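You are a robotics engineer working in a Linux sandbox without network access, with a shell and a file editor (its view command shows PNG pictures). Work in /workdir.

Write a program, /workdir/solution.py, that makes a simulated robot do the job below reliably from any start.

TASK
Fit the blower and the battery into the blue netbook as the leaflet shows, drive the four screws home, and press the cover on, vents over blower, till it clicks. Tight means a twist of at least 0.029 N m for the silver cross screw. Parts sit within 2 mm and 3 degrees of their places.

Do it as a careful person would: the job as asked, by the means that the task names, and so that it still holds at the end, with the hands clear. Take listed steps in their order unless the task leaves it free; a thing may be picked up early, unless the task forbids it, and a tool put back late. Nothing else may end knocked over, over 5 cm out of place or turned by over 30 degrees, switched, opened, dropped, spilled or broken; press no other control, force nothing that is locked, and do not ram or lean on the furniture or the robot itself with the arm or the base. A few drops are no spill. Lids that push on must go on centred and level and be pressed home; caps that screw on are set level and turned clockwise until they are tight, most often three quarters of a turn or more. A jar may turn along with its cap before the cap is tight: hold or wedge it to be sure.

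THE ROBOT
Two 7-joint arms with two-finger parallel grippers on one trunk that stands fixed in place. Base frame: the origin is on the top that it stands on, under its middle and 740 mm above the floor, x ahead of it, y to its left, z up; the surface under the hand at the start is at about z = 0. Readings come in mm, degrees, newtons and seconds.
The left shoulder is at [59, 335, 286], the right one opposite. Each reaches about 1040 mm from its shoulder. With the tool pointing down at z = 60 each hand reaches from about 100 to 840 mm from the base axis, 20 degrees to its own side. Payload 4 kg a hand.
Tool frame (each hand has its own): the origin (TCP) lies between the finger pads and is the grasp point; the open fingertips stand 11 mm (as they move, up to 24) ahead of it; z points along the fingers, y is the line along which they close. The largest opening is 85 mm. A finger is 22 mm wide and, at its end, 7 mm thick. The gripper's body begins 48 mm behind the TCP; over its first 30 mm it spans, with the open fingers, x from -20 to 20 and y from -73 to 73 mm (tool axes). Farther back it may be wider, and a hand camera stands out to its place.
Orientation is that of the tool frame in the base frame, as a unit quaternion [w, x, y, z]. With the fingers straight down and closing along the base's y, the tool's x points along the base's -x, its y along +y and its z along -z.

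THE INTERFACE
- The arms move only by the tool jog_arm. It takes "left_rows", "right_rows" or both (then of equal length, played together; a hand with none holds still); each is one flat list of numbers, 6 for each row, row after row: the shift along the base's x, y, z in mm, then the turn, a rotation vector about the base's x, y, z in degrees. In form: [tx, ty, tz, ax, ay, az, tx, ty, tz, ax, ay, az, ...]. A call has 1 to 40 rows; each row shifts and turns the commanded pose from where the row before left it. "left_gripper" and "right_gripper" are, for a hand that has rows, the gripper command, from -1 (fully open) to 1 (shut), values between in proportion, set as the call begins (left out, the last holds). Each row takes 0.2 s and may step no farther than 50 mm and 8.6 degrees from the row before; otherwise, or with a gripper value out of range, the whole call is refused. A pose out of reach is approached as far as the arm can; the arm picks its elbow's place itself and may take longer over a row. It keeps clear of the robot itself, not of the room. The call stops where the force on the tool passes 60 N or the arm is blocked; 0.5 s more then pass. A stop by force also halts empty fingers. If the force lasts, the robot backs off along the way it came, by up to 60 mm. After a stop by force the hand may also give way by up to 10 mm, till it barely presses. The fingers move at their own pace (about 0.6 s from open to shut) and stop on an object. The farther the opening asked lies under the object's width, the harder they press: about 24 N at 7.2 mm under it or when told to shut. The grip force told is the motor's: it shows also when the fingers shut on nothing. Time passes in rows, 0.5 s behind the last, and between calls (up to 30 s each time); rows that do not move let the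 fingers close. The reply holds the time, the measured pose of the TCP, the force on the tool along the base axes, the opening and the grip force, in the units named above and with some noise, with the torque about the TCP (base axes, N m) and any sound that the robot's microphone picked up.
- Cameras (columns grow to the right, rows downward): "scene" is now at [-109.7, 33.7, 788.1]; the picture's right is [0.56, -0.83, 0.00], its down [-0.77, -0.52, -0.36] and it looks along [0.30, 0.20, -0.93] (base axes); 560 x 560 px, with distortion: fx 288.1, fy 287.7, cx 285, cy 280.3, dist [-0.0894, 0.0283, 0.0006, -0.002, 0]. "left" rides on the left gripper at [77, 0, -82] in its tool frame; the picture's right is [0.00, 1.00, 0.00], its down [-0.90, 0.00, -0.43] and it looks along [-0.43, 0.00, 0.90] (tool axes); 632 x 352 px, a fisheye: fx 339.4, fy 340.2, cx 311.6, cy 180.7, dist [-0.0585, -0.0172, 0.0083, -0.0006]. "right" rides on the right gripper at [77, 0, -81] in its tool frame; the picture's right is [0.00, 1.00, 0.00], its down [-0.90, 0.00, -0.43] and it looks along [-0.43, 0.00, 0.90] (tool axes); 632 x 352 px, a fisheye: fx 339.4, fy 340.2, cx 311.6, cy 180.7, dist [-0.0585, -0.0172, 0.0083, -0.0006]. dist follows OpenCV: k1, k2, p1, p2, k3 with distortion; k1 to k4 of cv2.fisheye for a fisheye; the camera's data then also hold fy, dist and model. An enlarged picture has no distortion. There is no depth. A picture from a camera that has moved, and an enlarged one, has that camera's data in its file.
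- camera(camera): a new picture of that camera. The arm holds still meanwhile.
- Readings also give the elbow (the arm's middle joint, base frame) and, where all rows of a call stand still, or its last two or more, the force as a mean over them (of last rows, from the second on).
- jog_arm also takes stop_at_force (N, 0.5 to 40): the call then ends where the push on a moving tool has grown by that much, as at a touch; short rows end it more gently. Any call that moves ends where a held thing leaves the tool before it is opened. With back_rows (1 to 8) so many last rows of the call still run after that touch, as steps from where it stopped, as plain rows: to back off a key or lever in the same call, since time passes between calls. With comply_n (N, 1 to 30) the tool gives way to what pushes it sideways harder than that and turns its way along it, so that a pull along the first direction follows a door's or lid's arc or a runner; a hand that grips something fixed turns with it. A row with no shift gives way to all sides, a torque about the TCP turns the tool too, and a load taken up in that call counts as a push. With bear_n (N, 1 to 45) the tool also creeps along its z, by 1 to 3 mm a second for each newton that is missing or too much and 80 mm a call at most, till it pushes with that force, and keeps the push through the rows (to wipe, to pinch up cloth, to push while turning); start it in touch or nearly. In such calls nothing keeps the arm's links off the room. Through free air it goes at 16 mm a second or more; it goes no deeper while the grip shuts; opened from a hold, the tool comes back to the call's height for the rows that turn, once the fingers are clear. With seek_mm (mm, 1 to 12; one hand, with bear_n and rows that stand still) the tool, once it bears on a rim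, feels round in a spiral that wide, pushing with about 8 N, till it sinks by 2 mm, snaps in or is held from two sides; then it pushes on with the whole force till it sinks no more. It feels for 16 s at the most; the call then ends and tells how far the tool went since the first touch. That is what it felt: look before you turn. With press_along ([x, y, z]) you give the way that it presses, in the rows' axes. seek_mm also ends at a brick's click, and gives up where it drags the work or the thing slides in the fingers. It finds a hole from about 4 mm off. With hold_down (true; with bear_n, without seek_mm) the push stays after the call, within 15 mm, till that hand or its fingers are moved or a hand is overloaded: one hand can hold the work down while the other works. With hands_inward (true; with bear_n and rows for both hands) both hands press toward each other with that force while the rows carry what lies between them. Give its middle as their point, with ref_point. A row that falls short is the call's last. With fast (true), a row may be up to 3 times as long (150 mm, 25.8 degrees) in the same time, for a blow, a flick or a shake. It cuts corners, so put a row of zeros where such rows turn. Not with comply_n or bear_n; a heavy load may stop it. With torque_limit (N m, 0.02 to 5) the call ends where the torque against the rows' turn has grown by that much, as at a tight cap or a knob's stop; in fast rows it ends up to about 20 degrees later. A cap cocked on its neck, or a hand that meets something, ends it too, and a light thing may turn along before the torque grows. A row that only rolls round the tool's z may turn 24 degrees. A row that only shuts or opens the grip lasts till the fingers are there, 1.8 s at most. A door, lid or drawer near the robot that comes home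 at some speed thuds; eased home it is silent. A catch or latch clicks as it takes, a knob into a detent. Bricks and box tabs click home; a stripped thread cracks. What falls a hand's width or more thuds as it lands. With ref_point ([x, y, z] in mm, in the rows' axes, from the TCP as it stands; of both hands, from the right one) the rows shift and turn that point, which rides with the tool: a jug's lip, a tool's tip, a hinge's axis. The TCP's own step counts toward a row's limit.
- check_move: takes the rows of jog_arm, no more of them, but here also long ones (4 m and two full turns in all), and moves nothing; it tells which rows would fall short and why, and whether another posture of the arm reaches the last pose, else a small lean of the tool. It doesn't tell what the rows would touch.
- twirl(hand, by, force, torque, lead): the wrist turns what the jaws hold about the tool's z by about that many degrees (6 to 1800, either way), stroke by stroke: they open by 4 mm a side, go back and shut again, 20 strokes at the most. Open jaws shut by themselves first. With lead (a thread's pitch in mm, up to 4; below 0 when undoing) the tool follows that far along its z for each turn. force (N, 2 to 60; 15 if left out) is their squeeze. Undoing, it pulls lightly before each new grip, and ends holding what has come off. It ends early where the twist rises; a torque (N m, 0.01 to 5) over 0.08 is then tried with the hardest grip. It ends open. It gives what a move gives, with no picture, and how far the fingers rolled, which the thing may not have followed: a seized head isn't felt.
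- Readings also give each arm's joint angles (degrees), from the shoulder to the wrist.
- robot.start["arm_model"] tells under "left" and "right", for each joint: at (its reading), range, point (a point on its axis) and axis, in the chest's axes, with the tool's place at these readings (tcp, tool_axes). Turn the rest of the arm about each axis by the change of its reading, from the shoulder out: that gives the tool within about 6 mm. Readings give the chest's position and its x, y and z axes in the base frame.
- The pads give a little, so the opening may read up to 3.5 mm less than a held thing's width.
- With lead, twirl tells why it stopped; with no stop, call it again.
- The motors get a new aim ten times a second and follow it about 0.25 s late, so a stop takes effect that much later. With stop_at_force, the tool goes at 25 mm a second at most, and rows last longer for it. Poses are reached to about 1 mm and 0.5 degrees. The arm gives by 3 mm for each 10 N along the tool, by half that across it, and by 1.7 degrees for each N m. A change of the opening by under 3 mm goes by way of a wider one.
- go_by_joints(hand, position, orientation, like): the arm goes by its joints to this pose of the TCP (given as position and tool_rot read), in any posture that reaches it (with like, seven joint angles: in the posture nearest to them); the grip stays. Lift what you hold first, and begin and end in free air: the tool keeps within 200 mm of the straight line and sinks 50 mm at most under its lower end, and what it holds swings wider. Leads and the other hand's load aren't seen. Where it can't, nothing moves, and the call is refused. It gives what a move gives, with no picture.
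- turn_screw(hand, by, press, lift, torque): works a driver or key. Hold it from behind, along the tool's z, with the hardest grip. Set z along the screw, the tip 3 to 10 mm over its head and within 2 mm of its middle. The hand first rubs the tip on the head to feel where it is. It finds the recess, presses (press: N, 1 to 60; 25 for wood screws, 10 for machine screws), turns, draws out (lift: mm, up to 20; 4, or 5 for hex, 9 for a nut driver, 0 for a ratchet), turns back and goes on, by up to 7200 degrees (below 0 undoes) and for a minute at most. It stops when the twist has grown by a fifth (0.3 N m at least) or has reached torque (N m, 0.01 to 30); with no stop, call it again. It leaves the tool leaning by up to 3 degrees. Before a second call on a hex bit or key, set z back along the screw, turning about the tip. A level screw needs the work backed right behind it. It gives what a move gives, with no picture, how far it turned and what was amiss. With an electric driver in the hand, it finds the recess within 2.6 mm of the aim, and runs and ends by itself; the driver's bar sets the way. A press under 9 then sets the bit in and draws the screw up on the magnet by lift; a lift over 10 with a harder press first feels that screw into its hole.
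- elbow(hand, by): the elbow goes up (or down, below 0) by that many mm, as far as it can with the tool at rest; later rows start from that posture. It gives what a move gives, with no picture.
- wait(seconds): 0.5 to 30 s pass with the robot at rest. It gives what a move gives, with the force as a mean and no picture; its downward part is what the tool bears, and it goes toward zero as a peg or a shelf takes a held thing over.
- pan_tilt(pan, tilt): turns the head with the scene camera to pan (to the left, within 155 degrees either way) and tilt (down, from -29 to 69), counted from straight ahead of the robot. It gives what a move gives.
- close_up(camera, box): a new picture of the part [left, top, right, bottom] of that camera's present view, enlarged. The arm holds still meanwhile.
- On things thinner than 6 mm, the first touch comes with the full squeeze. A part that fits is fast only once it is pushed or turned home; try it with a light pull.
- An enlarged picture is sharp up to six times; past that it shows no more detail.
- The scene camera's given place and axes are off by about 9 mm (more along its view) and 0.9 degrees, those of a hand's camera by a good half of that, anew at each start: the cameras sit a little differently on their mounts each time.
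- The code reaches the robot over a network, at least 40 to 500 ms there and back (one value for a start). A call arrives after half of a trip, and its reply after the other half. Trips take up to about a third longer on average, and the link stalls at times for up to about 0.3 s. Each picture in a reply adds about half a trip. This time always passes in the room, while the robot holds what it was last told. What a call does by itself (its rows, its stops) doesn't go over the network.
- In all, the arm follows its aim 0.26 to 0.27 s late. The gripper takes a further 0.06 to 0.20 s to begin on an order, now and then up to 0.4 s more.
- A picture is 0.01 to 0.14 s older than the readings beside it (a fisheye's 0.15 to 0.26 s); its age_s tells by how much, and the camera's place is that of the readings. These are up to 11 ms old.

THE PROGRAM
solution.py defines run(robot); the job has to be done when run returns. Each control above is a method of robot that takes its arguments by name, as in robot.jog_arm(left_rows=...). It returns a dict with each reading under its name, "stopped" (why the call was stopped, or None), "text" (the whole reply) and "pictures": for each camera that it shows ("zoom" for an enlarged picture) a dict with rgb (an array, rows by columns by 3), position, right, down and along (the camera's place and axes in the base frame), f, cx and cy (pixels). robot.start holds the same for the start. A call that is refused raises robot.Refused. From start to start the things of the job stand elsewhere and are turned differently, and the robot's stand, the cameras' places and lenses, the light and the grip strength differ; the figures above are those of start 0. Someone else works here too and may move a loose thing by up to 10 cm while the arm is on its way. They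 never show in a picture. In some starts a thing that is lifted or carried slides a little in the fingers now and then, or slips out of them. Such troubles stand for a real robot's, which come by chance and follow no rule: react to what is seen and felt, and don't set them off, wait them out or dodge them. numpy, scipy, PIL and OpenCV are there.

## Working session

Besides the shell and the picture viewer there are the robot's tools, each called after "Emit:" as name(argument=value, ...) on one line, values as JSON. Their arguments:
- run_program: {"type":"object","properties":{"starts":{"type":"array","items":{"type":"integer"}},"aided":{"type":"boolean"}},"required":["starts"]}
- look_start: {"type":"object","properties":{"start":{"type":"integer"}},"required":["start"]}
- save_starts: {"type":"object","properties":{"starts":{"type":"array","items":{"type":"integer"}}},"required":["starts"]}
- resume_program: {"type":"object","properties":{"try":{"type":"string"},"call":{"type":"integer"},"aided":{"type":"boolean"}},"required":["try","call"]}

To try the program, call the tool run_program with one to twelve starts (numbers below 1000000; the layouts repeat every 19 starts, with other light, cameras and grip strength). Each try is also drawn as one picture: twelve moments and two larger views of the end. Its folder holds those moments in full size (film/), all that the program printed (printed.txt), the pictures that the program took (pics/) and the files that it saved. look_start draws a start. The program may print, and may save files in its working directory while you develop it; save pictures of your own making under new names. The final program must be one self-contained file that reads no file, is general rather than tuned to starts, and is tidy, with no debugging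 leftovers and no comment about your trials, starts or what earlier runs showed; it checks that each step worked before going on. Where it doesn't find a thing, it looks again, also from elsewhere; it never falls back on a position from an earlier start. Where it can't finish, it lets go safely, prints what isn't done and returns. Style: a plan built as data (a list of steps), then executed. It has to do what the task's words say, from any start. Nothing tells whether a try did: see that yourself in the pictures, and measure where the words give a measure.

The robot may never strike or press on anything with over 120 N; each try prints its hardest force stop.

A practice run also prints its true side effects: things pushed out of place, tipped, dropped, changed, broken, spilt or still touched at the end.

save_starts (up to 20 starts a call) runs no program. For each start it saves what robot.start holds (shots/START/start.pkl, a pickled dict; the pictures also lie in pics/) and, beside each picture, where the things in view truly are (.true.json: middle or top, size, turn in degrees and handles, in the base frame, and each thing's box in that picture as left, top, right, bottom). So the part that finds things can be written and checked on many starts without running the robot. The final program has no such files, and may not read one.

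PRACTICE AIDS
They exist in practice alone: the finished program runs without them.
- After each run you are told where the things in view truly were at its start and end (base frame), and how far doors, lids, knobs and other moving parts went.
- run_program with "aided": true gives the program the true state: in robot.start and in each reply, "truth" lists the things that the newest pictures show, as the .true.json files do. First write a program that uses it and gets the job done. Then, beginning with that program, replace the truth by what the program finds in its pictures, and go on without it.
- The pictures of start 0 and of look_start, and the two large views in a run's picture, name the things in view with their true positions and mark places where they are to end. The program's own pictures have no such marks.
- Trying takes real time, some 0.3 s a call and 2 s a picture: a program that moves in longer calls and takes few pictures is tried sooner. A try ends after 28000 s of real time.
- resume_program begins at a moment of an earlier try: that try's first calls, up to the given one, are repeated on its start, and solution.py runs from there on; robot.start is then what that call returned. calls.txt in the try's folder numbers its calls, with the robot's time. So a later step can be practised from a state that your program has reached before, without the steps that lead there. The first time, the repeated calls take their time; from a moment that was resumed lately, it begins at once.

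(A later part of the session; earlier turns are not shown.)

```bash
cd /workdir; cat src/j_fitting.py src/k_plan.py
```

```text
# ---------------------------------------------------------------- the steps of the job

PRESS, TWIST, HOVER = 6, 0.07, 16
BARE_FLOOR = (((-110, -42), (-108, -78)), ((-75, -10), (-45, -10)), ((75, -10), (45, -10)), ((110, -42), (108, -78)))
COVER_PRESSES = (0, 0, 22), (0, 45, 30), (0, -45, 30), (90, -10, 30), (-90, -10, 30), (0, 0, 40)
Driving = namedtuple("Driving", "stance stroke score")


class Fitter(Handler):
    """Does the steps. `tight` are the holes whose screws are home; `trouble` is what has last gone wrong."""

    def __init__(self, robot):
        super().__init__(robot)
        self.tight, self.trouble, self.reachable, self.pressed = set(), None, False, False

    # -- making room

    def in_reach(self, shift):
        """Could the hands fit the battery and drive all screws with ease, were the netbook so much farther away?"""
        battery, netbook, hands = self.battery, self.netbook.pose @ flat(0, shift), self.hands.values()
        return (any(self.placing(hand, battery, battery.shape, holds.poses[0], holds.width, netbook @ SEATS["battery"]).score > 20
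                    for hand in hands for holds in battery.shape.holds if not holds.spare)
                and all(any(self.driving(hand, netbook @ flat(*hole, HEAD_HOME), inverse(DRIVER_HOLD)).score > -7 for hand in hands)
                        for hole in HOLES))

    def make_reachable(self):
        """Draw a netbook that lies too close to a shoulder a little way off, with the fingertips inside its far wall."""
        shift = next(filter(self.in_reach, (0, 20, 25)), 30)
        if shift:
            self.locate(self.netbook)
            self.poke([self.netbook.pose @ hold((8, 80, 17.5), yaw, 0, 0) for yaw in (0, 180)], self.netbook, 25)
            if self.hand.touch(25, 4, step=3):
                raise Trouble("the fingers don't get into the netbook")
        self.reachable = True
        if shift:
            away = np.r_[self.netbook.pose[:3, 1], 0, 0, 0]
            self.hand.jog([away * (shift + 11) / 20] * 20, stop_at_force=30)
            self.hand.jog([-2 * away] * 2)
            self.hand.lift(30)
            self.note(self.netbook, self.netbook.pose @ flat(0, shift))
            self.locate(self.netbook)

    def strays(self):
        """The loose screws that have fallen over or are not on the table; the highest first."""
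        return sorted((screw for screw in self.screws if screw.shape.fallen or screw.pose[2, 3] > 3),
                      key=lambda screw: -screw.pose[2, 3])

    def stand_stray(self):
        """Stand a stray screw on the table."""
        screw, hole = self.strays()[0], self.hole(1, SCREW_SET)
        self.locate_screw(screw)
        if screw not in self.strays():
            return
        places = list(itertools.islice(filter(lambda place: self.best_grasp(screw, hole, were=(SCREW_STANDS, place)),
                                              self.free_places(screw, turns=(0,))), 4))
        if not places:
            raise OutOfReach("there is no free place for a screw")
        handy = [place for place in places if self.best_grasp(screw, place)]
        if not handy and self.push_out(screw):
            return
        if not handy and not self.best_grasp(screw, None, shifting=True):
            return self.make_way(screw)
        place, *_ = handy or places
        self.pick(screw, place)
        self.set_down(place)

    def make_way(self, screw):
        """Take away the part that keeps the fingers from a screw. The battery is fast once a screw stands in it."""
        part = min((self.blower, self.battery, self.cover), key=lambda part: part.body.distance(screw.pose[:3, 3]))
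        if part.body.distance(screw.pose[:3, 3]) > 25 or part is self.battery and self.heights:
            self.dismiss(screw)
        else:
            self.move_aside(part, self.netbook.pose @ SEATS[part.name])

    # -- the parts

    def bring(self, part):
        """Hold the part over its place, with both it and the netbook measured. Gives the place."""
        seat = SEATS[part.name]
        self.pick(part, self.netbook.pose @ seat)
        for _ in range(3):
            self.carry(self.netbook.pose @ seat)
            view = self.check_grip()
            if part is self.cover or self.track_netbook(view):
                return self.netbook.pose @ seat
            self.locate(self.netbook)
        raise Trouble(f"the netbook doesn't show under the {part.name}")

    def press(self, force):
        self.hand.jog([[0] * 6] * 5, bear_n=force, press_along=[0, 0, -1])
        self.hand.nudge(self.hand.pose)

    def sits(self, part):
        """Measure whether the part is in its place, and note it."""
        part.seat = None
        view = self.locate(part)
        if part is not self.cover and not self.track_netbook(view):
            self.locate(self.netbook)
        seat = inverse(self.netbook.pose) @ part.pose
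        error = inverse(SEATS[part.name]) @ seat
        slack = 4 if part is self.cover and self.clicked() else 1
        if length(error[:2, 3]) < 1.5 * slack and error[2, 3] < 1.3 * slack and length(turn_of(error)) < 2 * slack:
            self.note(part, part.pose, seat)
        return part.seat is not None

    def check_seated(self, part):
        if not self.sits(part):
            raise Trouble(f"the {part.name} doesn't sit in its place")

    def fit_part(self, part):
        """Put the blower or the battery into its bay."""
        if not self.ease_in(self.bring(part), 10, 3, 1.5, 0.7):
            raise Trouble(f"the {part.name} doesn't go into its bay")
        self.press(8)
        self.release()
        self.check_seated(part)

    # -- setting screws

    def set_screw(self, index):
        """Stand the nearest loose screw in a hole."""
        screw = min(self.screws, key=lambda screw: apart(screw.pose, self.hole(index, 0)))
        self.pick(screw, self.hole(index, SCREW_SET))
        hand = self.hand
        self.carry(self.hole(index, SCREW_SET))
        if not self.track_netbook(hand.look(apply(hand.pose, (0, 0, 40)), 110)):
            self.locate(self.netbook)
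            self.carry(self.hole(index, SCREW_SET))
        beside = flat(*3.7 * hand.pose[:2, 1]) @ self.hole(index, TAB_TOP)
        self.shift_held((0, 0, -self.feel(beside, 6, 2, below=5)))
        hand.lift(2)
        head = apply(self.held_pose, (0, 0, SCREW.level))
        seen = screw_heads([hand.look(head, 14, at_load=True)], head, 4, self.held_pose[2, 3])
        if seen and seen[0].ring > 0.6:
            self.shift_held((seen[0].pose - self.held_pose)[:3, 3])
        if not self.ease_in(self.hole(index, SCREW_SET), 5.2, 2, 1.5, 0.8):
            raise Trouble("the screw doesn't find its hole")
        self.release()
        self.forget(screw)
        self.heights[index] = HEAD_SET
        self.check_hole(index)

    def check_hole(self, index):
        """See that a screw stands in this hole."""
        for last_try in (False, True):
            head = self.hole(index, self.heights[index])
            self.face(head[:3, 3], 170, 12 * last_try)
            seen = screw_heads([self.hand.look(head[:3, 3], 17)], head[:3, 3], 5, head[2, 3] - SCREW.level)
            if seen and seen[0].ring > 0.68 and seen[0].cross > 0.15 and apart(seen[0].pose, head) < 1.5 + last_try:
                return
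            if not last_try:
                self.locate(self.netbook)
        del self.heights[index]
        self.suspect(head)
        raise Trouble("the screw doesn't stand in its hole")

    # -- driving screws

    def retrieve_driver(self):
        self.locate(self.driver)
        if not self.best_grasp(self.driver, None, shifting=True) and self.push_out(self.driver):
            return
        self.pick(self.driver, flat(*self.foot.pose[:2, 3], DRIVER_REST))
        self.stow_driver()

    def driving(self, hand, tip, grip):
        """The stance at the start of each stroke, and its length. The driver leans a little where the arm needs that."""
        best = Driving(None, 0, UNFIT / 2)
        for cost, lean, stroke in sorted((4 * lean + 12 * (stroke < 180), lean, stroke)
                                         for lean in range(0, 9, 2) for stroke in (180, 90)):
            if best.score > 28 - cost:
                break
            options = itertools.product(range(0, 360, 30 if lean else 360), range(0, 360, 15))
            stance = hand.stance([tip @ flat(yaw=way) @ frame(turn=(lean, 0, 0)) @ flat(yaw=yaw) @ inverse(grip)
                                  for way, yaw in options], FLATS, cost, rise=20, stroke=stroke, spindle=grip)
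            best = max(best, Driving(stance, stroke, stance.score), key=lambda driving: driving.score)
        return best

    def driver_askew(self):
        """Has the driver slid or swung so far in the fingers that it needs a new grip?"""
        grip = DRIVER_HOLD @ self.held.grip
        return tilt_of(grip) > 7 or length(apply(grip, DRIVER_HOLD[:3, 3]) - DRIVER_HOLD[:3, 3]) > 9

    def take_driver(self, index):
        """Have the driver, well gripped, in a hand that can drive this screw."""
        home, tip = flat(*self.foot.pose[:2, 3], DRIVER_REST), self.hole(index, HEAD_HOME)
        scores = {hand: self.driving(hand, tip, inverse(DRIVER_HOLD)).score + 12 * bool(len(hand.load))
                  for hand in self.hands.values() if self.best_grasp(self.driver, home, hands=[hand], were=(DRIVER_STANDS, home))}
        hand = max(scores, key=scores.get, default=None)
        if hand is None or scores[hand] < UNFIT / 4:
            raise OutOfReach("no hand can reach both the screwdriver and the screw")
        if self.held and (hand is not self.hand or self.driver_askew()
                          or self.driving(hand, tip, self.held.grip).stance is None):
            self.stow_driver()
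        if not self.held:
            self.pick(self.driver, home, hands=[hand])

    def gauge_driver(self, index, axis):
        """Find the driver's tip: by a picture, and by a touch on the netbook's floor beside the screw."""
        hand = self.hand
        floors = [flat(*apply(self.netbook.pose, (*spot, FLOOR))) @ axis for spot in BARE_FLOOR[index]]
        postures, spare = hand.linkage.solve(np.array(floors) @ inverse(self.held.grip), hand.posture[2])
        floor = floors[np.argmax(np.minimum(spare, 12) + np.minimum(hand.clearance(postures, FLATS), 15))]
        hand.lift(max(12, 44 - self.held_pose[2, 3]))
        self.hold_at(flat(z=34) @ floor, 2)
        self.check_driver()
        self.hold_at(flat(z=34) @ floor, 1)
        hand.touch(24, 2, step=2)
        hand.lift(3)
        if hand.touch(self.held_pose[2, 3] - FLOOR + 8, 2, step=0.6):
            self.shift_held((0, 0, FLOOR - self.held_pose[2, 3]))
        hand.lift(32)
        if not self.check_driver():
            raise Trouble("the screwdriver doesn't show in the fingers")

    def aim_at_screw(self, head):
        """From one picture: how the driver sits in the fingers, and where the screw's head is now.

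        None if the driver has slid.
        """
        before, view = self.held_pose, self.check_driver(3)
        if view is None or apart(before, self.held_pose) > 2.5:
            return None
        seen = screw_heads([view], head, 4, head[2] - SCREW.level)
        if not seen or seen[0].ring < 0.55:
            raise Trouble("the screw is not under the screwdriver")
        return np.r_[seen[0].pose[:2, 3], head[2]]

    def drive_screw(self, index):
        """Turn the screw in, stroke by stroke, till it is down and has stopped two strokes by its twist.

        When a stroke ends at a height that doesn't fit, the driver may have slid and is gauged anew.
        """
        if not self.held:
            self.check_hole(index)
        self.take_driver(index)
        hand = self.hand
        for _ in range(2):
            stance, stroke, _ = self.driving(hand, self.hole(index, HEAD_HOME), self.held.grip)
            if stance is None:
                raise Trouble("the screw can't be reached as the screwdriver is held")
            hand.approach(stance, 22)
            if self.track_netbook(hand.look(apply(hand.pose, (0, 0, 70)), 110)):
                break
            self.locate(self.netbook)
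        axis = frame(turn=turn_of(stance.pose @ self.held.grip))
        head, stops, gauged = self.hole(index, self.heights[index])[:3, 3], 0, False
        for _ in range(4500 // stroke):
            fresh = not gauged
            if fresh:
                self.gauge_driver(index, axis)
            if self.driver_askew():
                raise Trouble("the screwdriver has slid in the fingers")
            hover = flat(*head) @ axis @ flat(z=HOVER) @ inverse(self.held.grip)
            if abs(hand.posture[2]) > 30:
                hand.approach(Stance(hover, stance.posture, 0), 15)
            hand.settle(hover, 3)
            aim = self.aim_at_screw(head)
            gauged = aim is not None
            if gauged:
                head = aim
                top, tight = self.stroke(flat(*head) @ axis, stroke)
                gauged = -1.2 < top - head[2] < 0.9 and (top < HEAD_HOME + 1.2 or not tight)
                if gauged or fresh:
                    self.heights[index] = head[2] = np.clip(top, HEAD_HOME, HEAD_SET)
                stops = stops + 1 if tight and gauged else 0
            if stops == 2:
                self.tight.add(index)
                return hand.lift(12)
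            hand.roll((yaw_of(inverse(self.held_pose) @ axis) + 90) % 360 - 90, self.held_pose)
        raise Trouble("the screw doesn't get tight")

    def stroke(self, head, angle):
        """Set the bit on the head, turn it and lift it. Gives the head's height, and whether the twist rose."""
        hand = self.hand
        hand.settle(head @ flat(z=2.5) @ inverse(self.held.grip), 1)
        reply = hand.roll(-angle, self.held_pose, [[0] * 6] * 3, bear_n=PRESS, torque_limit=TWIST, comply_n=2)
        top = self.held_pose[2, 3] + RECESS
        if top < HEAD_HOME + 1.2 or reply["stopped"]:
            self.draw_out()
        hand.nudge(flat(*(max(top, head[2, 3]) + HOVER - self.held_pose[2, 3]) * head[:3, 2]) @ hand.pose)
        return top, "torque" in (reply["stopped"] or "")

    def draw_out(self):
        """Take the twist off the bit and lift it out of the head, so that the netbook doesn't come along."""
        up = [*self.held_pose[:3, 2], 0, 0, 0]
        for back in (2, 2, -2, 4):
            self.hand.roll(back, self.held_pose, [up])
            if not self.hand.jog([up] * 7, stop_at_force=4)["stopped"]:
                return

    # -- the cover

    def clicked(self):
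        """Has the cover been heard to snap on, and not to pop off since?"""
        return self.link.heard.rfind("snap") > self.link.heard.rfind("pop")

    def take_cover_off(self):
        self.move_aside(self.cover, self.netbook.pose @ SEATS["cover"])

    def lay_cover(self):
        """Lay the cover on the netbook and press it down while it is held."""
        if self.netbook.body.distance(self.cover.shape.balls(self.cover.pose)[:, :3] * (1, 1, 0.3)).min() < 0:
            if self.sits(self.cover):
                return
            self.take_cover_off()
        self.check_seated(self.blower)
        self.link.heard = ""
        if not self.ease_in(self.bring(self.cover), 12, 3, 3.5, 1) and not self.clicked():
            raise Trouble("the cover doesn't go down")
        for force in (8, 14, 22):
            if not self.clicked():
                self.press(force)
        self.release()
        self.check_seated(self.cover)

    def press_cover(self):
        """Press the cover home in its middle, and round about till it has clicked for good; or else take it off again."""
        for *spot, force in COVER_PRESSES:
            with contextlib.suppress(OutOfReach):
                self.poke([self.cover.pose @ hold((*spot, 6), yaw, lean, 0) for yaw in range(0, 360, 30) for lean in (0, 10)],
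                          self.cover, 15)
                self.hand.touch(22, 4)
                self.press(force)
                self.hand.lift(30)
                self.pressed = self.clicked()
                if self.pressed:
                    return
        self.take_cover_off()

    # -- when a step has gone wrong

    def recover(self):
        """Take stock of what the hand holds, raise it clear and empty it."""
        had_driver = self.holds(self.driver)
        if self.held and not len(self.hand.load):
            self.note_slip()
        if self.holds(self.cover) and self.clicked():
            self.release()
        if self.hand and self.hand.pose[2, 3] < 160:
            with contextlib.suppress(Stuck):
                if not self.held:
                    self.hand.fingers(min(self.hand.opening + 9, 85))
                self.hand.lift(35)
        if self.held:
            self.put_away()
        elif had_driver and self.driver_stowed:
            self.check_foot()
        self.trouble = None

    def give_up(self):
        """Put down what is held, if need be just anywhere, and take the hands away."""
        with contextlib.suppress(Trouble):
            self.recover()
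        with contextlib.suppress(Trouble):
            if self.held and len(self.hand.load):
                self.set_down(self.free_place(self.held.thing, lambda place: self.stance_for(place).score > -20))
        with contextlib.suppress(Trouble):
            self.park()


# ---------------------------------------------------------------- the plan

# The first step that isn't done is always the next one, so a mishap leads back to the steps that mend it.
Step = namedtuple("Step", "words done action tries")


def make_plan(fitter):
    def fitted(part):
        return lambda: part.seat is not None

    holes = range(len(HOLES))
    return [
        Step("raise the hand clear and empty it", lambda: not fitter.trouble, fitter.recover, 100),
        Step("look at the table", lambda: fitter.looked, fitter.look_round, 3),
        Step("pick up the fallen screwdriver", lambda: not fitter.driver.shape.fallen, fitter.retrieve_driver, 20),
        Step("look for a missing screw", fitter.leads_followed, fitter.follow_leads, 30),
        Step("stand stray screws on the table", lambda: not fitter.strays(), fitter.stand_stray, 45),
        Step("bring the netbook within reach", lambda: fitter.reachable, fitter.make_reachable, 3),
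        Step("fit the blower", fitted(fitter.blower), partial(fitter.fit_part, fitter.blower), 10),
        Step("fit the battery", fitted(fitter.battery), partial(fitter.fit_part, fitter.battery), 10),
        Step("find the screws", lambda: fitter.screws or len(fitter.heights) == len(holes), fitter.plan_search, 3),
        *[Step(f"stand a screw in hole {index + 1}", partial(contains, fitter.heights, index),
               partial(fitter.set_screw, index), 12) for index in holes],
        *[Step(f"drive the screw in hole {index + 1} home", partial(contains, fitter.tight, index),
               partial(fitter.drive_screw, index), 16) for index in holes],
        Step("put the screwdriver back", lambda: fitter.driver_stowed, fitter.stow_driver, 5),
        Step("lay the cover on", fitted(fitter.cover), fitter.lay_cover, 8),
        Step("press the cover till it clicks", lambda: fitter.pressed and fitter.clicked(), fitter.press_cover, 4),
        Step("take the hands away", fitter.parked, fitter.park, 4)]


def execute(plan, fitter):
    """Work till every step is done, or till trying leads nowhere. Gives what has last gone wrong in that case."""
    runs, failures_in_a_row, last = Counter(), 0, "a step had no effect"
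    while step := next((step for step in plan if not step.done()), None):
        runs[step.words] += 1
        if runs[step.words] > step.tries or failures_in_a_row > 5:
            return last
        try:
            step.action()
            failures_in_a_row = 0
        except Exception as trouble:
            fitter.trouble = last = f"{step.words}: {trouble}"
            failures_in_a_row += 1
    return None


def run(robot):
    fitter = Fitter(robot)
    plan = make_plan(fitter)
    trouble = execute(plan, fitter)
    if trouble is None:
        print("All steps are done.")
        return
    fitter.give_up()
    print(f"Stopped ({trouble}). Not done: " + "; ".join(step.words for step in plan if not step.done()) + ".")
```

```bash
cd /workdir; cat src/f_motion.py src/e_arms.py
```

```text
# ---------------------------------------------------------------- cameras and hands

class Stuck(Trouble):
    """The robot has refused a call."""


class OutOfReach(Trouble):
    """No posture of the arm does what is asked."""


class Link:
    """The robot with its newest readings."""

    def __init__(self, robot):
        self.robot, self.now, self.heard = robot, robot.start, ""

    def call(self, control, **arguments):
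        plain = {name: value.ravel().tolist() if isinstance(value, (np.ndarray, np.generic)) and np.ndim(value)
                 else value for name, value in arguments.items()}
        try:
            reply = getattr(self.robot, control)(**plain)
        except self.robot.Refused as refusal:
            raise Stuck(f"{control} was refused: {refusal}") from None
        if "left_position" in reply:
            self.now = reply
        self.heard += " ".join(line for line in reply["text"].splitlines() if "heard" in line)
        return reply


class Camera:
    """Takes enlarged pictures of chosen places and marks where the robot hides the view."""

    def __init__(self, link, name, hands):
        self.link, self.name, self.hands = link, name, hands
        self.lens, self.mount = link.robot.start["pictures"][name], np.zeros(6)
        self.carrier, self.aim = None, np.eye(4)

    def look(self, point, radius, at_load=False):
        """A picture of everything within `radius` of the point, or None if the camera doesn't face it."""
        lens, (rows, columns) = self.lens, self.lens["rgb"].shape[:2]
        x, y, z = apply(inverse(self.carrier @ frame(self.mount[:3], self.mount[3:]) @ self.aim), point)
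        bearing, width = np.arctan2(np.hypot(x, y), z), np.arctan2(radius, length(np.array([x, y, z])))
        angles = np.clip([bearing, bearing + width, bearing - width], -1.2, 1.2)
        spread = angles if lens["model"] == "fisheye" else np.tan(np.clip(angles, -1, 1))
        spread = lens["f"] * spread * (1 + lens["dist"][0] * spread ** 2 + lens["dist"][1] * spread ** 4)
        column, row = np.array([lens["cx"], lens["cy"]]) + spread[0] * unit(np.array([x, y]))
        wide = max((spread[1] - spread[2]) / 2, columns / 12)
        if not (-wide / 2 < column < columns + wide / 2 and -wide / 2 < row < rows + wide / 2):
            return None
        wide = min(wide, columns / 2 - 2)
        column, row = np.clip(column, wide, columns - 1 - wide), np.clip(row, 10, rows - 11)
        high = min(wide, row, rows - 1 - row)
        reply = self.link.call("close_up", camera=self.name,
                               box=np.round([column - wide, row - high, column + wide, row + high]).astype(int))
        view = View(reply["pictures"]["zoom"], self.carrier, self.mount)
        self.mark_robot(view, at_load)
        return view

    def mark_robot(self, view, at_load):
        directions = unit(corners(*[(-1, 0, 1)] * 3)) * 1.12
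        for block in TRUNK[:5]:
            view.hide(block.corners())
        for low, high in itertools.pairwise(np.linspace(-1, 1, 9) * TRUNK[5].half[2]):
            view.hide(apply(TRUNK[5].pose, corners((-22, 22), (-22, 22), (low, high))))
        for hand in self.hands.values():
            for centre, radius in zip(*hand.body(with_hand=hand.side != self.name)):
                view.hide(centre + (radius + 4) * directions)
            if hand.side == self.name:
                for block in hand_outline(hand.opening):
                    view.hide(apply(hand.pose, block))
            if len(hand.load) and not at_load:
                view.hide(apply(hand.pose, np.vstack([ball[:3] + 1.4 * ball[3] * directions for ball in hand.load])))


class Head(Camera):
    def face(self, pan, tilt):
        self.link.call("pan_tilt", pan=pan, tilt=tilt)
        picture = self.link.call("camera", camera="scene")["pictures"]["scene"]
        self.carrier = frame(picture["position"])
        self.carrier[:3, :3] = axes_of(picture)


Stance = namedtuple("Stance", "pose posture score")
SWIVELS = (0, -25, 25, -50, 50)
UNFIT, NO_LOAD = -1000.0, np.zeros((0, 4))
DETOURS = np.array([[15, 0, 0, 0, 0, 0, 0], [0, 10, 0, -20, 0, 10, 0], [0, 0, 20, 0, 0, 0, 0], [0, 0, 0, 0, 0, 0, 50]])


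class Hand(Camera):
    """An arm, its gripper and its camera. `room` maps names to the boxes that it must keep clear of."""

    def __init__(self, link, side, hands, room):
        super().__init__(link, side, hands)
        self.side, self.room, self.calibrated = side, room, False
        self.linkage = Linkage(link.now["arm_model"][side], np.array(link.now["chest position"]))
        self.eye = frame(apply(inverse(self.pose), self.lens["position"]))
        self.aim[:3, :3] = self.pose[:3, :3].T @ axes_of(self.lens)
        self.load, self.still, self.trail = NO_LOAD, False, []

    def reading(self, name):
        return np.array(self.link.now[f"{self.side}_{name}"], float)

    @property
    def pose(self):
        pose = frame(self.reading("position"))
        pose[:3, :3] = Rotation.from_quat(np.roll(self.reading("tool_rot"), -1)).as_matrix()
        return pose

    @property
    def posture(self):
        return self.reading("joint angles")

    @property
    def opening(self):
        return float(self.reading("opening"))

    def look(self, point, radius, at_load=False):
        if not self.still:
            self.command("wait", seconds=0.5)
        self.carrier, self.still = self.pose @ self.eye, True
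        return super().look(point, radius, at_load)

    def body(self, with_hand=True, parked=False):
        (centres,), radii = self.linkage.balls([*PARKED, 0] if parked else self.posture, hand_balls(self.opening))
        post, post_radii = self.linkage.post()
        count = len(radii) if with_hand else 10
        return np.vstack([post, centres[:count]]), np.r_[post_radii, radii[:count]]

    # -- planning

    def clearance(self, postures, opening, load=NO_LOAD, touching=(), alone=False):
        """The least gap to anything in each posture.

        The fingers' ends and the load may meet `touching`. If `alone`, the other arm counts as parked.
        """
        own = hand_balls(opening)
        centres, radii = self.linkage.balls(postures, np.vstack([own, load]))
        rest = np.r_[:10, 10 + FINGER_BALLS:10 + len(own)]
        gaps = [ball_gaps(centres[:, 7:], radii[7:], *self.linkage.post()),
                ball_gaps(centres[:, 10:], radii[10:], centres[:, None, :3], radii[:3])]
        gaps += [ball_gaps(centres, radii, *hand.body(parked=alone)) - 20
                 for hand in self.hands.values() if hand is not self]
        for name, blocks in self.room.items():
            tested = rest if name in touching else slice(None)
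            gaps += [(block.distance(centres[:, tested]) - radii[tested]).min(1) for block in blocks]
        return np.min(gaps, 0)

    def stances(self, poses, opening, load=NO_LOAD, touching=(), rise=0.0, stroke=0, spindle=DOWN, near=None):
        """For each pose, the best posture and how good it is, there and `rise` higher.

        The tool must be able to turn clockwise by `stroke` about `spindle`, which is a pose in its own axes.
        The elbow swings to either side in such strokes.
        """
        poses = np.reshape(poses, (-1, 4, 4))
        best = [Stance(pose, None, UNFIT) for pose in poses]
        trials = [(lift, 0, 0) for lift in {0.0, rise}]
        trials += [(0, roll, swing) for roll in np.linspace(0, stroke, 5) for swing in (0, 40, -40) if stroke]
        for swivel in SWIVELS[:1] if stroke else SWIVELS:
            postures, spare = self.linkage.solve(poses, swivel)
            alive = np.flatnonzero([room > 2 and stance.score < 30 for room, stance in zip(spare, best)])
            gap = np.full(len(poses), 25.0)
            for lift, roll, swing in trials:
                if len(alive):
                    turned = flat(z=lift) @ poses[alive] @ spindle @ flat(yaw=-roll) @ inverse(spindle)
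                    tried, room = self.linkage.solve(turned, swivel + swing)
                    if not swing:
                        wrapped = np.abs(postures[alive, 6] + roll * self.linkage.signs[6] - tried[:, 6]) > 120
                        spare[alive] = np.minimum(spare[alive], room - 4 * bool(stroke) - 99 * wrapped)
                    gap[alive] = np.minimum(gap[alive], self.clearance(tried, opening, load, touching, True))
                    alive = alive[(spare[alive] > 2) & (gap[alive] > -3)]
            way = np.abs(postures - (self.posture if near is None else near)).max(1)
            scores = gap + 2 * np.minimum(gap - 6, 0) + np.minimum(spare, 12) - 0.08 * abs(swivel) - 0.02 * way
            for i in alive:
                if scores[i] > best[i].score:
                    best[i] = Stance(poses[i], postures[i], scores[i])
        return best

    def stance(self, poses, opening, costs=0.0, **demands):
        """The best of these poses after their costs."""
        options = self.stances(poses, opening, **demands)
        scores = np.array([option.score for option in options]) - costs
        return options[scores.argmax()]._replace(score=scores.max())

    def route(self, start, goal):
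        """Postures that lead from `start` to `goal` clear of everything, as low as that can be done, or None."""
        rng = np.random.default_rng(0)
        ends = self.linkage.forward([start, goal])[2][:, :3, 3]
        end_gaps = self.clearance([start, goal], self.opening, self.load)

        def margin(path):
            """By how much the path keeps the gap that is wanted: 20 mm, less near an end that has less."""
            steps = np.vstack([np.linspace(a, b, int(np.abs(b - a).max() / 1.5) + 2) for a, b in itertools.pairwise(path)])
            ways = length(self.linkage.forward(steps)[2][:, None, :3, 3] - ends)
            wanted = np.minimum((end_gaps - 2 + 0.15 * ways).min(1), 20)
            gaps = self.clearance(steps, self.opening, self.load)
            return (gaps - wanted).min(), (gaps - np.minimum(wanted, 4)).min()

        def paths():
            """Ways over the top at rising heights, with detours once the straight ones are 100 mm higher."""
            heights = (0, 25, 50, 85, 130, 180, 250, 350, 450)
            tops = {height: [self.linkage.raised(end, ends[:, 2].min() + height) for end in (start, goal)] for height in heights}
            tries = [(height + 100 * (count > 0) + 6 * count, height, count) for height in heights for count in range(25)]
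            for _, height, count in sorted(tries):
                up, down = tops[height]
                yield [start, up, *[(up + down) / 2 + rng.normal(size=4) @ DETOURS] * (count > 0), down, goal]

        best, most = None, -np.inf
        for path in filter(self.linkage.allows, paths()):
            spare, safety = margin(path)
            if spare >= 0:
                return path
            if spare > most and safety > -4:
                best, most = path, spare
        return best

    # -- moving

    def command(self, control, **arguments):
        self.still = False
        reply = self.link.call(control, **arguments)
        if len(self.load) and ("left the tool" in reply["text"] or self.opening < 2.5):
            self.load = NO_LOAD
            raise Trouble("the held thing slipped out of the fingers")
        return reply

    def go(self, pose, posture):
        return self.command("go_by_joints", hand=self.side, position=pose[:3, 3], like=np.array(posture, float),
                            orientation=np.roll(Rotation.from_matrix(pose[:3, :3]).as_quat(), 1))

    def hop(self, pose, posture, halvings=4):
        """Go by the joints. If the robot sees no way, go in two halves, or a short way along a straight line.

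        An arm that meets something goes back to where it set out.
        """
        outset = self.pose, self.posture
        try:
            reply = self.go(pose, posture)
            if "left the tool" in (reply["stopped"] or ""):
                reply = self.go(pose, posture)
        except Stuck:
            if np.abs(posture - self.posture).max() < 15 and length((pose - self.pose)[:3, 3]) < 70:
                return self.glide(pose)
            if not halvings:
                raise
            half = (posture + self.posture) / 2
            self.hop(self.linkage.forward(half)[2][0], half, halvings - 1)
            return self.hop(pose, posture, halvings - 1)
        if reply["stopped"] and length(self.pose[:3, 3] - pose[:3, 3]) > 3:
            self.go(*outset)
            raise Trouble(f"the {self.side} arm was stopped: {reply['stopped']}")

    def glide(self, pose):
        way = np.r_[(pose - self.pose)[:3, 3], turn_of(pose @ inverse(self.pose))]
        count = min(40, int(max(length(way[:3]) / 8, length(way[3:]) / 4)) + 1)
        self.jog([way / count] * count)
        if length(self.pose[:3, 3] - pose[:3, 3]) > 6:
            raise Trouble(f"the {self.side} arm can't get to {np.round(pose[:3, 3])}")

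    def follow(self, path):
        for a, b in itertools.pairwise(path):
            if np.abs(b - a).max() > 0.01:
                for posture in np.linspace(a, b, int(np.abs(b - a)[:6].max() / 45) + 2)[1:]:
                    yield posture

    def travel(self, stance):
        """Go to the stance. If there is no way from here, go back the way the arm came, and on from there."""
        for back in range(len(self.trail) + 1):
            retreat = [self.posture, *self.trail[::-1][:back]]
            path = self.route(retreat[-1], stance.posture)
            if path:
                break
        else:
            raise OutOfReach(f"the {self.side} arm has no free way")
        self.trail = (self.trail[:len(self.trail) - back] + path)[-10:]
        *between, last = [*self.follow(retreat + path)] or [stance.posture]
        for posture in between:
            self.hop(self.linkage.forward(posture)[2][0], posture)
        self.hop(stance.pose, last)

    def nudge(self, pose):
        """A short and straight move that leaves the elbow where it is."""
        (posture,), _ = self.linkage.solve(pose, self.posture[2])
        self.hop(pose, posture)

    def approach(self, stance, rise):
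        """Go to the place `rise` above the stance."""
        above = flat(z=rise) @ stance.pose
        self.travel(Stance(above, self.linkage.solve(above, stance.posture[2])[0][0], stance.score))

    def settle(self, pose, within=0.6):
        """Move to a pose close by, and aim off by a part of what is missed till it is reached."""
        aim = pose
        for tries in range(3):
            miss = (pose - self.pose)[:3, 3]
            if length(miss * (1, 1, 0.6)) < within and length(turn_of(inverse(pose) @ self.pose)) < within:
                return
            aim = flat(*np.clip(miss, -1, 1) / 2) @ aim if tries else pose
            self.nudge(aim)

    def jog(self, rows, **options):
        return self.command("jog_arm", **{self.side + "_rows": np.array(rows, float)}, **options)

    def roll(self, angle, pose, first=(), **options):
        """After the `first` rows, turn the tool about the z axis of `pose`, which rides with it."""
        count = int(np.ceil(abs(angle) / 8.5))
        return self.jog([*first] + [[0, 0, 0, *(angle / count * pose[:3, 2])]] * count,
                        ref_point=(pose - self.pose)[:3, 3], **options)

    def lift(self, height):
        self.nudge(flat(z=height) @ self.pose)

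    def touch(self, depth, force, step=1.0):
        """Go down by `depth` at most, till something is met. True if it was."""
        count = min(40, int(np.ceil(depth / step)))
        return bool(self.jog([[0, 0, -depth / count, 0, 0, 0]] * count, stop_at_force=force)["stopped"])

    def fingers(self, opening):
        if opening > 0:
            self.load = NO_LOAD
        self.jog([0] * 6, **{self.side + "_gripper": float(np.clip(1 - opening / 42.6, -1, 1))})

    def face(self, point, distance, slant=0, yaws=range(0, 360, 15), roll=None):
        """Bring the camera `distance` from the point, `slant` degrees from straight above it, with a free view.

        It looks past what the hand holds. `roll` is an angle wished for the last joint.
        """
        line = apply(self.eye @ frame(turn=(0, -10, 0)), corners((0,), (0,), range(60, 260, 10)))
        aside = 22 * any(length(line - ball[:3]).min() < ball[3] + 8 for ball in self.load)
        poses, costs = [], []
        for farther, ahead, off, yaw in itertools.product((0, 50, 120), (10, 25)[:2 - bool(len(self.load))],
                                                          (0, -10, 12, 25), yaws):
            pose = flat(*point, yaw) @ DOWN @ frame(turn=(0, -slant - off, 0)) @ flat(z=-distance - farther)
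            poses.append(pose @ frame(turn=(aside, ahead, 0)) @ inverse(self.eye))
            costs.append(0.1 * farther + 0.8 * abs(off))
        poses, costs = np.array(poses), np.array(costs)
        rays = np.linspace(point, (poses @ self.eye)[:, :3, 3], 16)[2:]
        blocks = [block for blocks in self.room.values() for block in blocks if block.distance(point) > 4]
        blocked = np.min([block.distance(rays) for block in blocks], (0, 1)) < 5
        costs += 25 * blocked
        if roll is not None:
            costs += 0.25 * np.abs(self.linkage.solve(poses, 0)[0][:, 6] - roll)
        for most in (5, 15, np.inf):
            tried = np.flatnonzero(costs <= costs.min() + most)
            stance = self.stance(poses[tried], self.opening, costs[tried], load=self.load)
            if stance.score > 28 - costs.min() - most:
                break
        if stance.posture is None:
            raise OutOfReach(f"the {self.side} hand can't get a view of {np.round(point[:2])}")
        self.travel(stance)

    @property
    def parked(self):
        return np.abs(self.posture[:6] - PARKED).max() < 12

    def park(self):
        if not self.parked:
            posture = np.r_[PARKED, self.posture[6]]
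            self.travel(Stance(self.linkage.forward(posture)[2][0], posture, 0))


# ---------------------------------------------------------------- the robot's body

TRUNK = [box(flat(yaw=yaw), (-47, 47), (-28, 28), (0, 70)) for yaw in (0, 45, 90, 135)] + [
    box(flat(), (-70, 66), (-28, 28), (70, 112)),
    box(frame(turn=(0, -10.7, 0)), (-25, 25), (-25, 25), (100, 800)),
    box(flat(-150, 0, 830), (-90, 90), (-90, 90), (-90, 90))]
PARKED = (0, -25, 0, 45, 0, 60)
FINGER_BALLS = 10


def fingertips(opening):
    """How far the fingertips stand ahead of the TCP."""
    return np.sqrt(57.15 ** 2 - (opening / 2 - 5.4) ** 2) - 32.5


def hand_balls(opening):
    """Balls (x, y, z, radius) in tool axes that fill the hand, the fingers' ends first."""
    tip, y = fingertips(opening), opening / 2
    side = np.array([(-6, y + 3, tip - 5, 5), (6, y + 3, tip - 5, 5), (-4, y + 6, tip - 14, 7), (4, y + 6, tip - 14, 7),
                     (0, y + 7, tip - 26, 11), (0, y + 11, tip - 42, 16), (0, y + 13, tip - 62, 21),
                     (0, y / 2 + 24, -62, 25), (50, 20, -155, 32)])
    middle = [(85, 0, -92, 27), (-40, 0, -92, 26)] + [(0, 0, z, 43) for z in range(-88, -300, -42)]
    return np.vstack([np.stack([side, side * (1, -1, 1, 1)], 1).reshape(-1, 4), middle])


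def hand_outline(opening):
    """Corners of the blocks of the hand that its own camera sees."""
    tip, y = fingertips(opening), opening / 2
    side = [corners((-11.5, 11.5), (y - 0.3, y + 8), (tip - 40, tip + 0.7)),
            corners((-8, 8), (y, y + 17), (tip - 40, tip - 5)),
            corners((-20, 20), (y - 4, y + 30), (tip - 62, tip - 38)),
            np.vstack([corners((-20, 20), (y - 6, y + 34), (tip - 58,)), corners((-20, 20), (4, 75), (-60,))])]
    return side + [block * (1, -1, 1) for block in side] + [corners((-32, 30), (-70, 70), (-72, -50))]


def spin(angles, axis):
    return Rotation.from_rotvec(np.multiply.outer(angles, np.eye(3)[axis])).as_matrix()


class Linkage:
    """An arm as a chain of z and y joints. Postures are rows of seven joint angles."""

    def __init__(self, model, chest):
        points, axes = np.array(model["point"]) + chest, unit(np.array(model["axis"]))
        tcp, self.tool = np.array(model["tcp"]) + chest, np.array(model["tool_axes"]).T
        for joint in reversed(range(7)):
            undo = Rotation.from_rotvec(-np.radians(model["at"][joint]) * axes[joint]).as_matrix()
            points[joint + 1:] = (points[joint + 1:] - points[joint]) @ undo.T + points[joint]
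            axes[joint + 1:] = axes[joint + 1:] @ undo.T
            tcp, self.tool = undo @ (tcp - points[joint]) + points[joint], undo @ self.tool
        self.limits, self.signs = np.array(model["range"], float), np.sign(axes.sum(1))
        self.shoulder = np.r_[points[0, :2], points[1, 2]]
        self.upper, self.fore, self.hand = np.diff([*points[1::2, 2], tcp[2]])

    def forward(self, postures):
        """Elbows, wrists and tool poses."""
        angles = np.radians(np.atleast_2d(postures)) * self.signs
        turns = list(itertools.accumulate((spin(angles[:, j], 2 - j % 2) for j in range(7)), np.matmul))
        elbows = self.shoulder + self.upper * turns[1][..., 2]
        wrists = elbows + self.fore * turns[3][..., 2]
        poses = np.tile(np.eye(4), (len(angles), 1, 1))
        poses[:, :3, :3], poses[:, :3, 3] = turns[6] @ self.tool, wrists + self.hand * turns[6][..., 2]
        return elbows, wrists, poses

    def solve(self, poses, swivels):
        """Elbow-up postures for these poses, with the third joint at `swivels`, and the degrees to spare."""
        poses = np.reshape(poses, (-1, 4, 4))
        x, y, z = (poses[:, :3, 3] - self.hand * poses[:, :3, 2] - self.shoulder).T
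        cosine = (x * x + y * y + z * z - self.upper ** 2 - self.fore ** 2) / (2 * self.upper * self.fore)
        bend, swivel = np.arccos(np.clip(cosine, -1, 1)), np.radians(swivels) * self.signs[2] + 0 * x
        out, aside = self.fore * np.sin(bend) * np.array([np.cos(swivel), np.sin(swivel)])
        ahead = np.sqrt(np.maximum(x * x + y * y - aside ** 2, 0))
        first = [np.arctan2(y, x) - np.arctan2(aside, ahead),
                 np.arctan2(ahead, z) - np.arctan2(out, self.upper + self.fore * np.cos(bend)), swivel, bend]
        forearm = spin(first[0], 2) @ spin(first[1], 1) @ spin(swivel, 2) @ spin(bend, 1)
        rest = forearm.transpose(0, 2, 1) @ poses[:, :3, :3] @ self.tool.T
        way = np.where(rest[:, 0, 2] < 0, -1, 1)
        last = [np.arctan2(way * rest[:, 1, 2], way * rest[:, 0, 2]), way * np.arccos(np.clip(rest[:, 2, 2], -1, 1)),
                np.arctan2(way * rest[:, 2, 1], -way * rest[:, 2, 0])]
        postures = (np.degrees(np.stack(first + last, 1)) * self.signs + 180) % 360 - 180
        spare = np.minimum(postures - self.limits[:, 0], self.limits[:, 1] - postures)
        spare[:, 3] = np.minimum(4 * spare[:, 3], postures[:, 3] - 8)
        return postures, np.where(ahead > 0, spare.min(1), -99)

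    def allows(self, postures):
        return bool(np.all((postures >= self.limits[:, 0] - 1) & (postures <= self.limits[:, 1] + 1)))

    def raised(self, posture, height):
        """The posture with the tool lifted to `height`, and drawn in where the arm is too short for that."""
        _, (wrist,), (pose,) = self.forward(posture)
        lift = height - pose[2, 3]
        if lift < 5:
            return posture
        reach = wrist + (0, 0, lift) - self.shoulder
        most = np.sqrt(max((self.upper + self.fore - 12) ** 2 - reach[2] ** 2, 0))
        inward = reach[:2] * min(0, most / length(reach[:2]) - 1)
        (lifted,), (spare,) = self.solve(flat(*inward, lift) @ pose, posture[2])
        return lifted if spare > 0 and np.abs(lifted - posture).max() < 120 else posture

    def balls(self, postures, tool_balls):
        """Centres and radii of balls that fill the arm: five for the upper arm, five for the forearm, the rest."""
        elbows, wrists, poses = self.forward(postures)
        shares = np.linspace(0.2, 1, 5)[:, None]
        return (np.concatenate([self.shoulder + shares * (elbows - self.shoulder)[:, None],
                                elbows[:, None] + shares * (wrists - elbows)[:, None],
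                                tool_balls[:, :3] @ poses[:, :3, :3].transpose(0, 2, 1) + poses[:, None, :3, 3]], 1),
                np.r_[[52] * 5, [47] * 5, tool_balls[:, 3]])

    def post(self):
        """Centres and radii of balls that fill the arm's fixed part."""
        return np.linspace(self.shoulder * (1, 1, 0.05), self.shoulder, 8), np.full(8, 51.0)


def ball_gaps(centres, radii, others, other_radii):
    return (length(centres[:, :, None] - others) - radii[:, None] - other_radii).min((1, 2))
```

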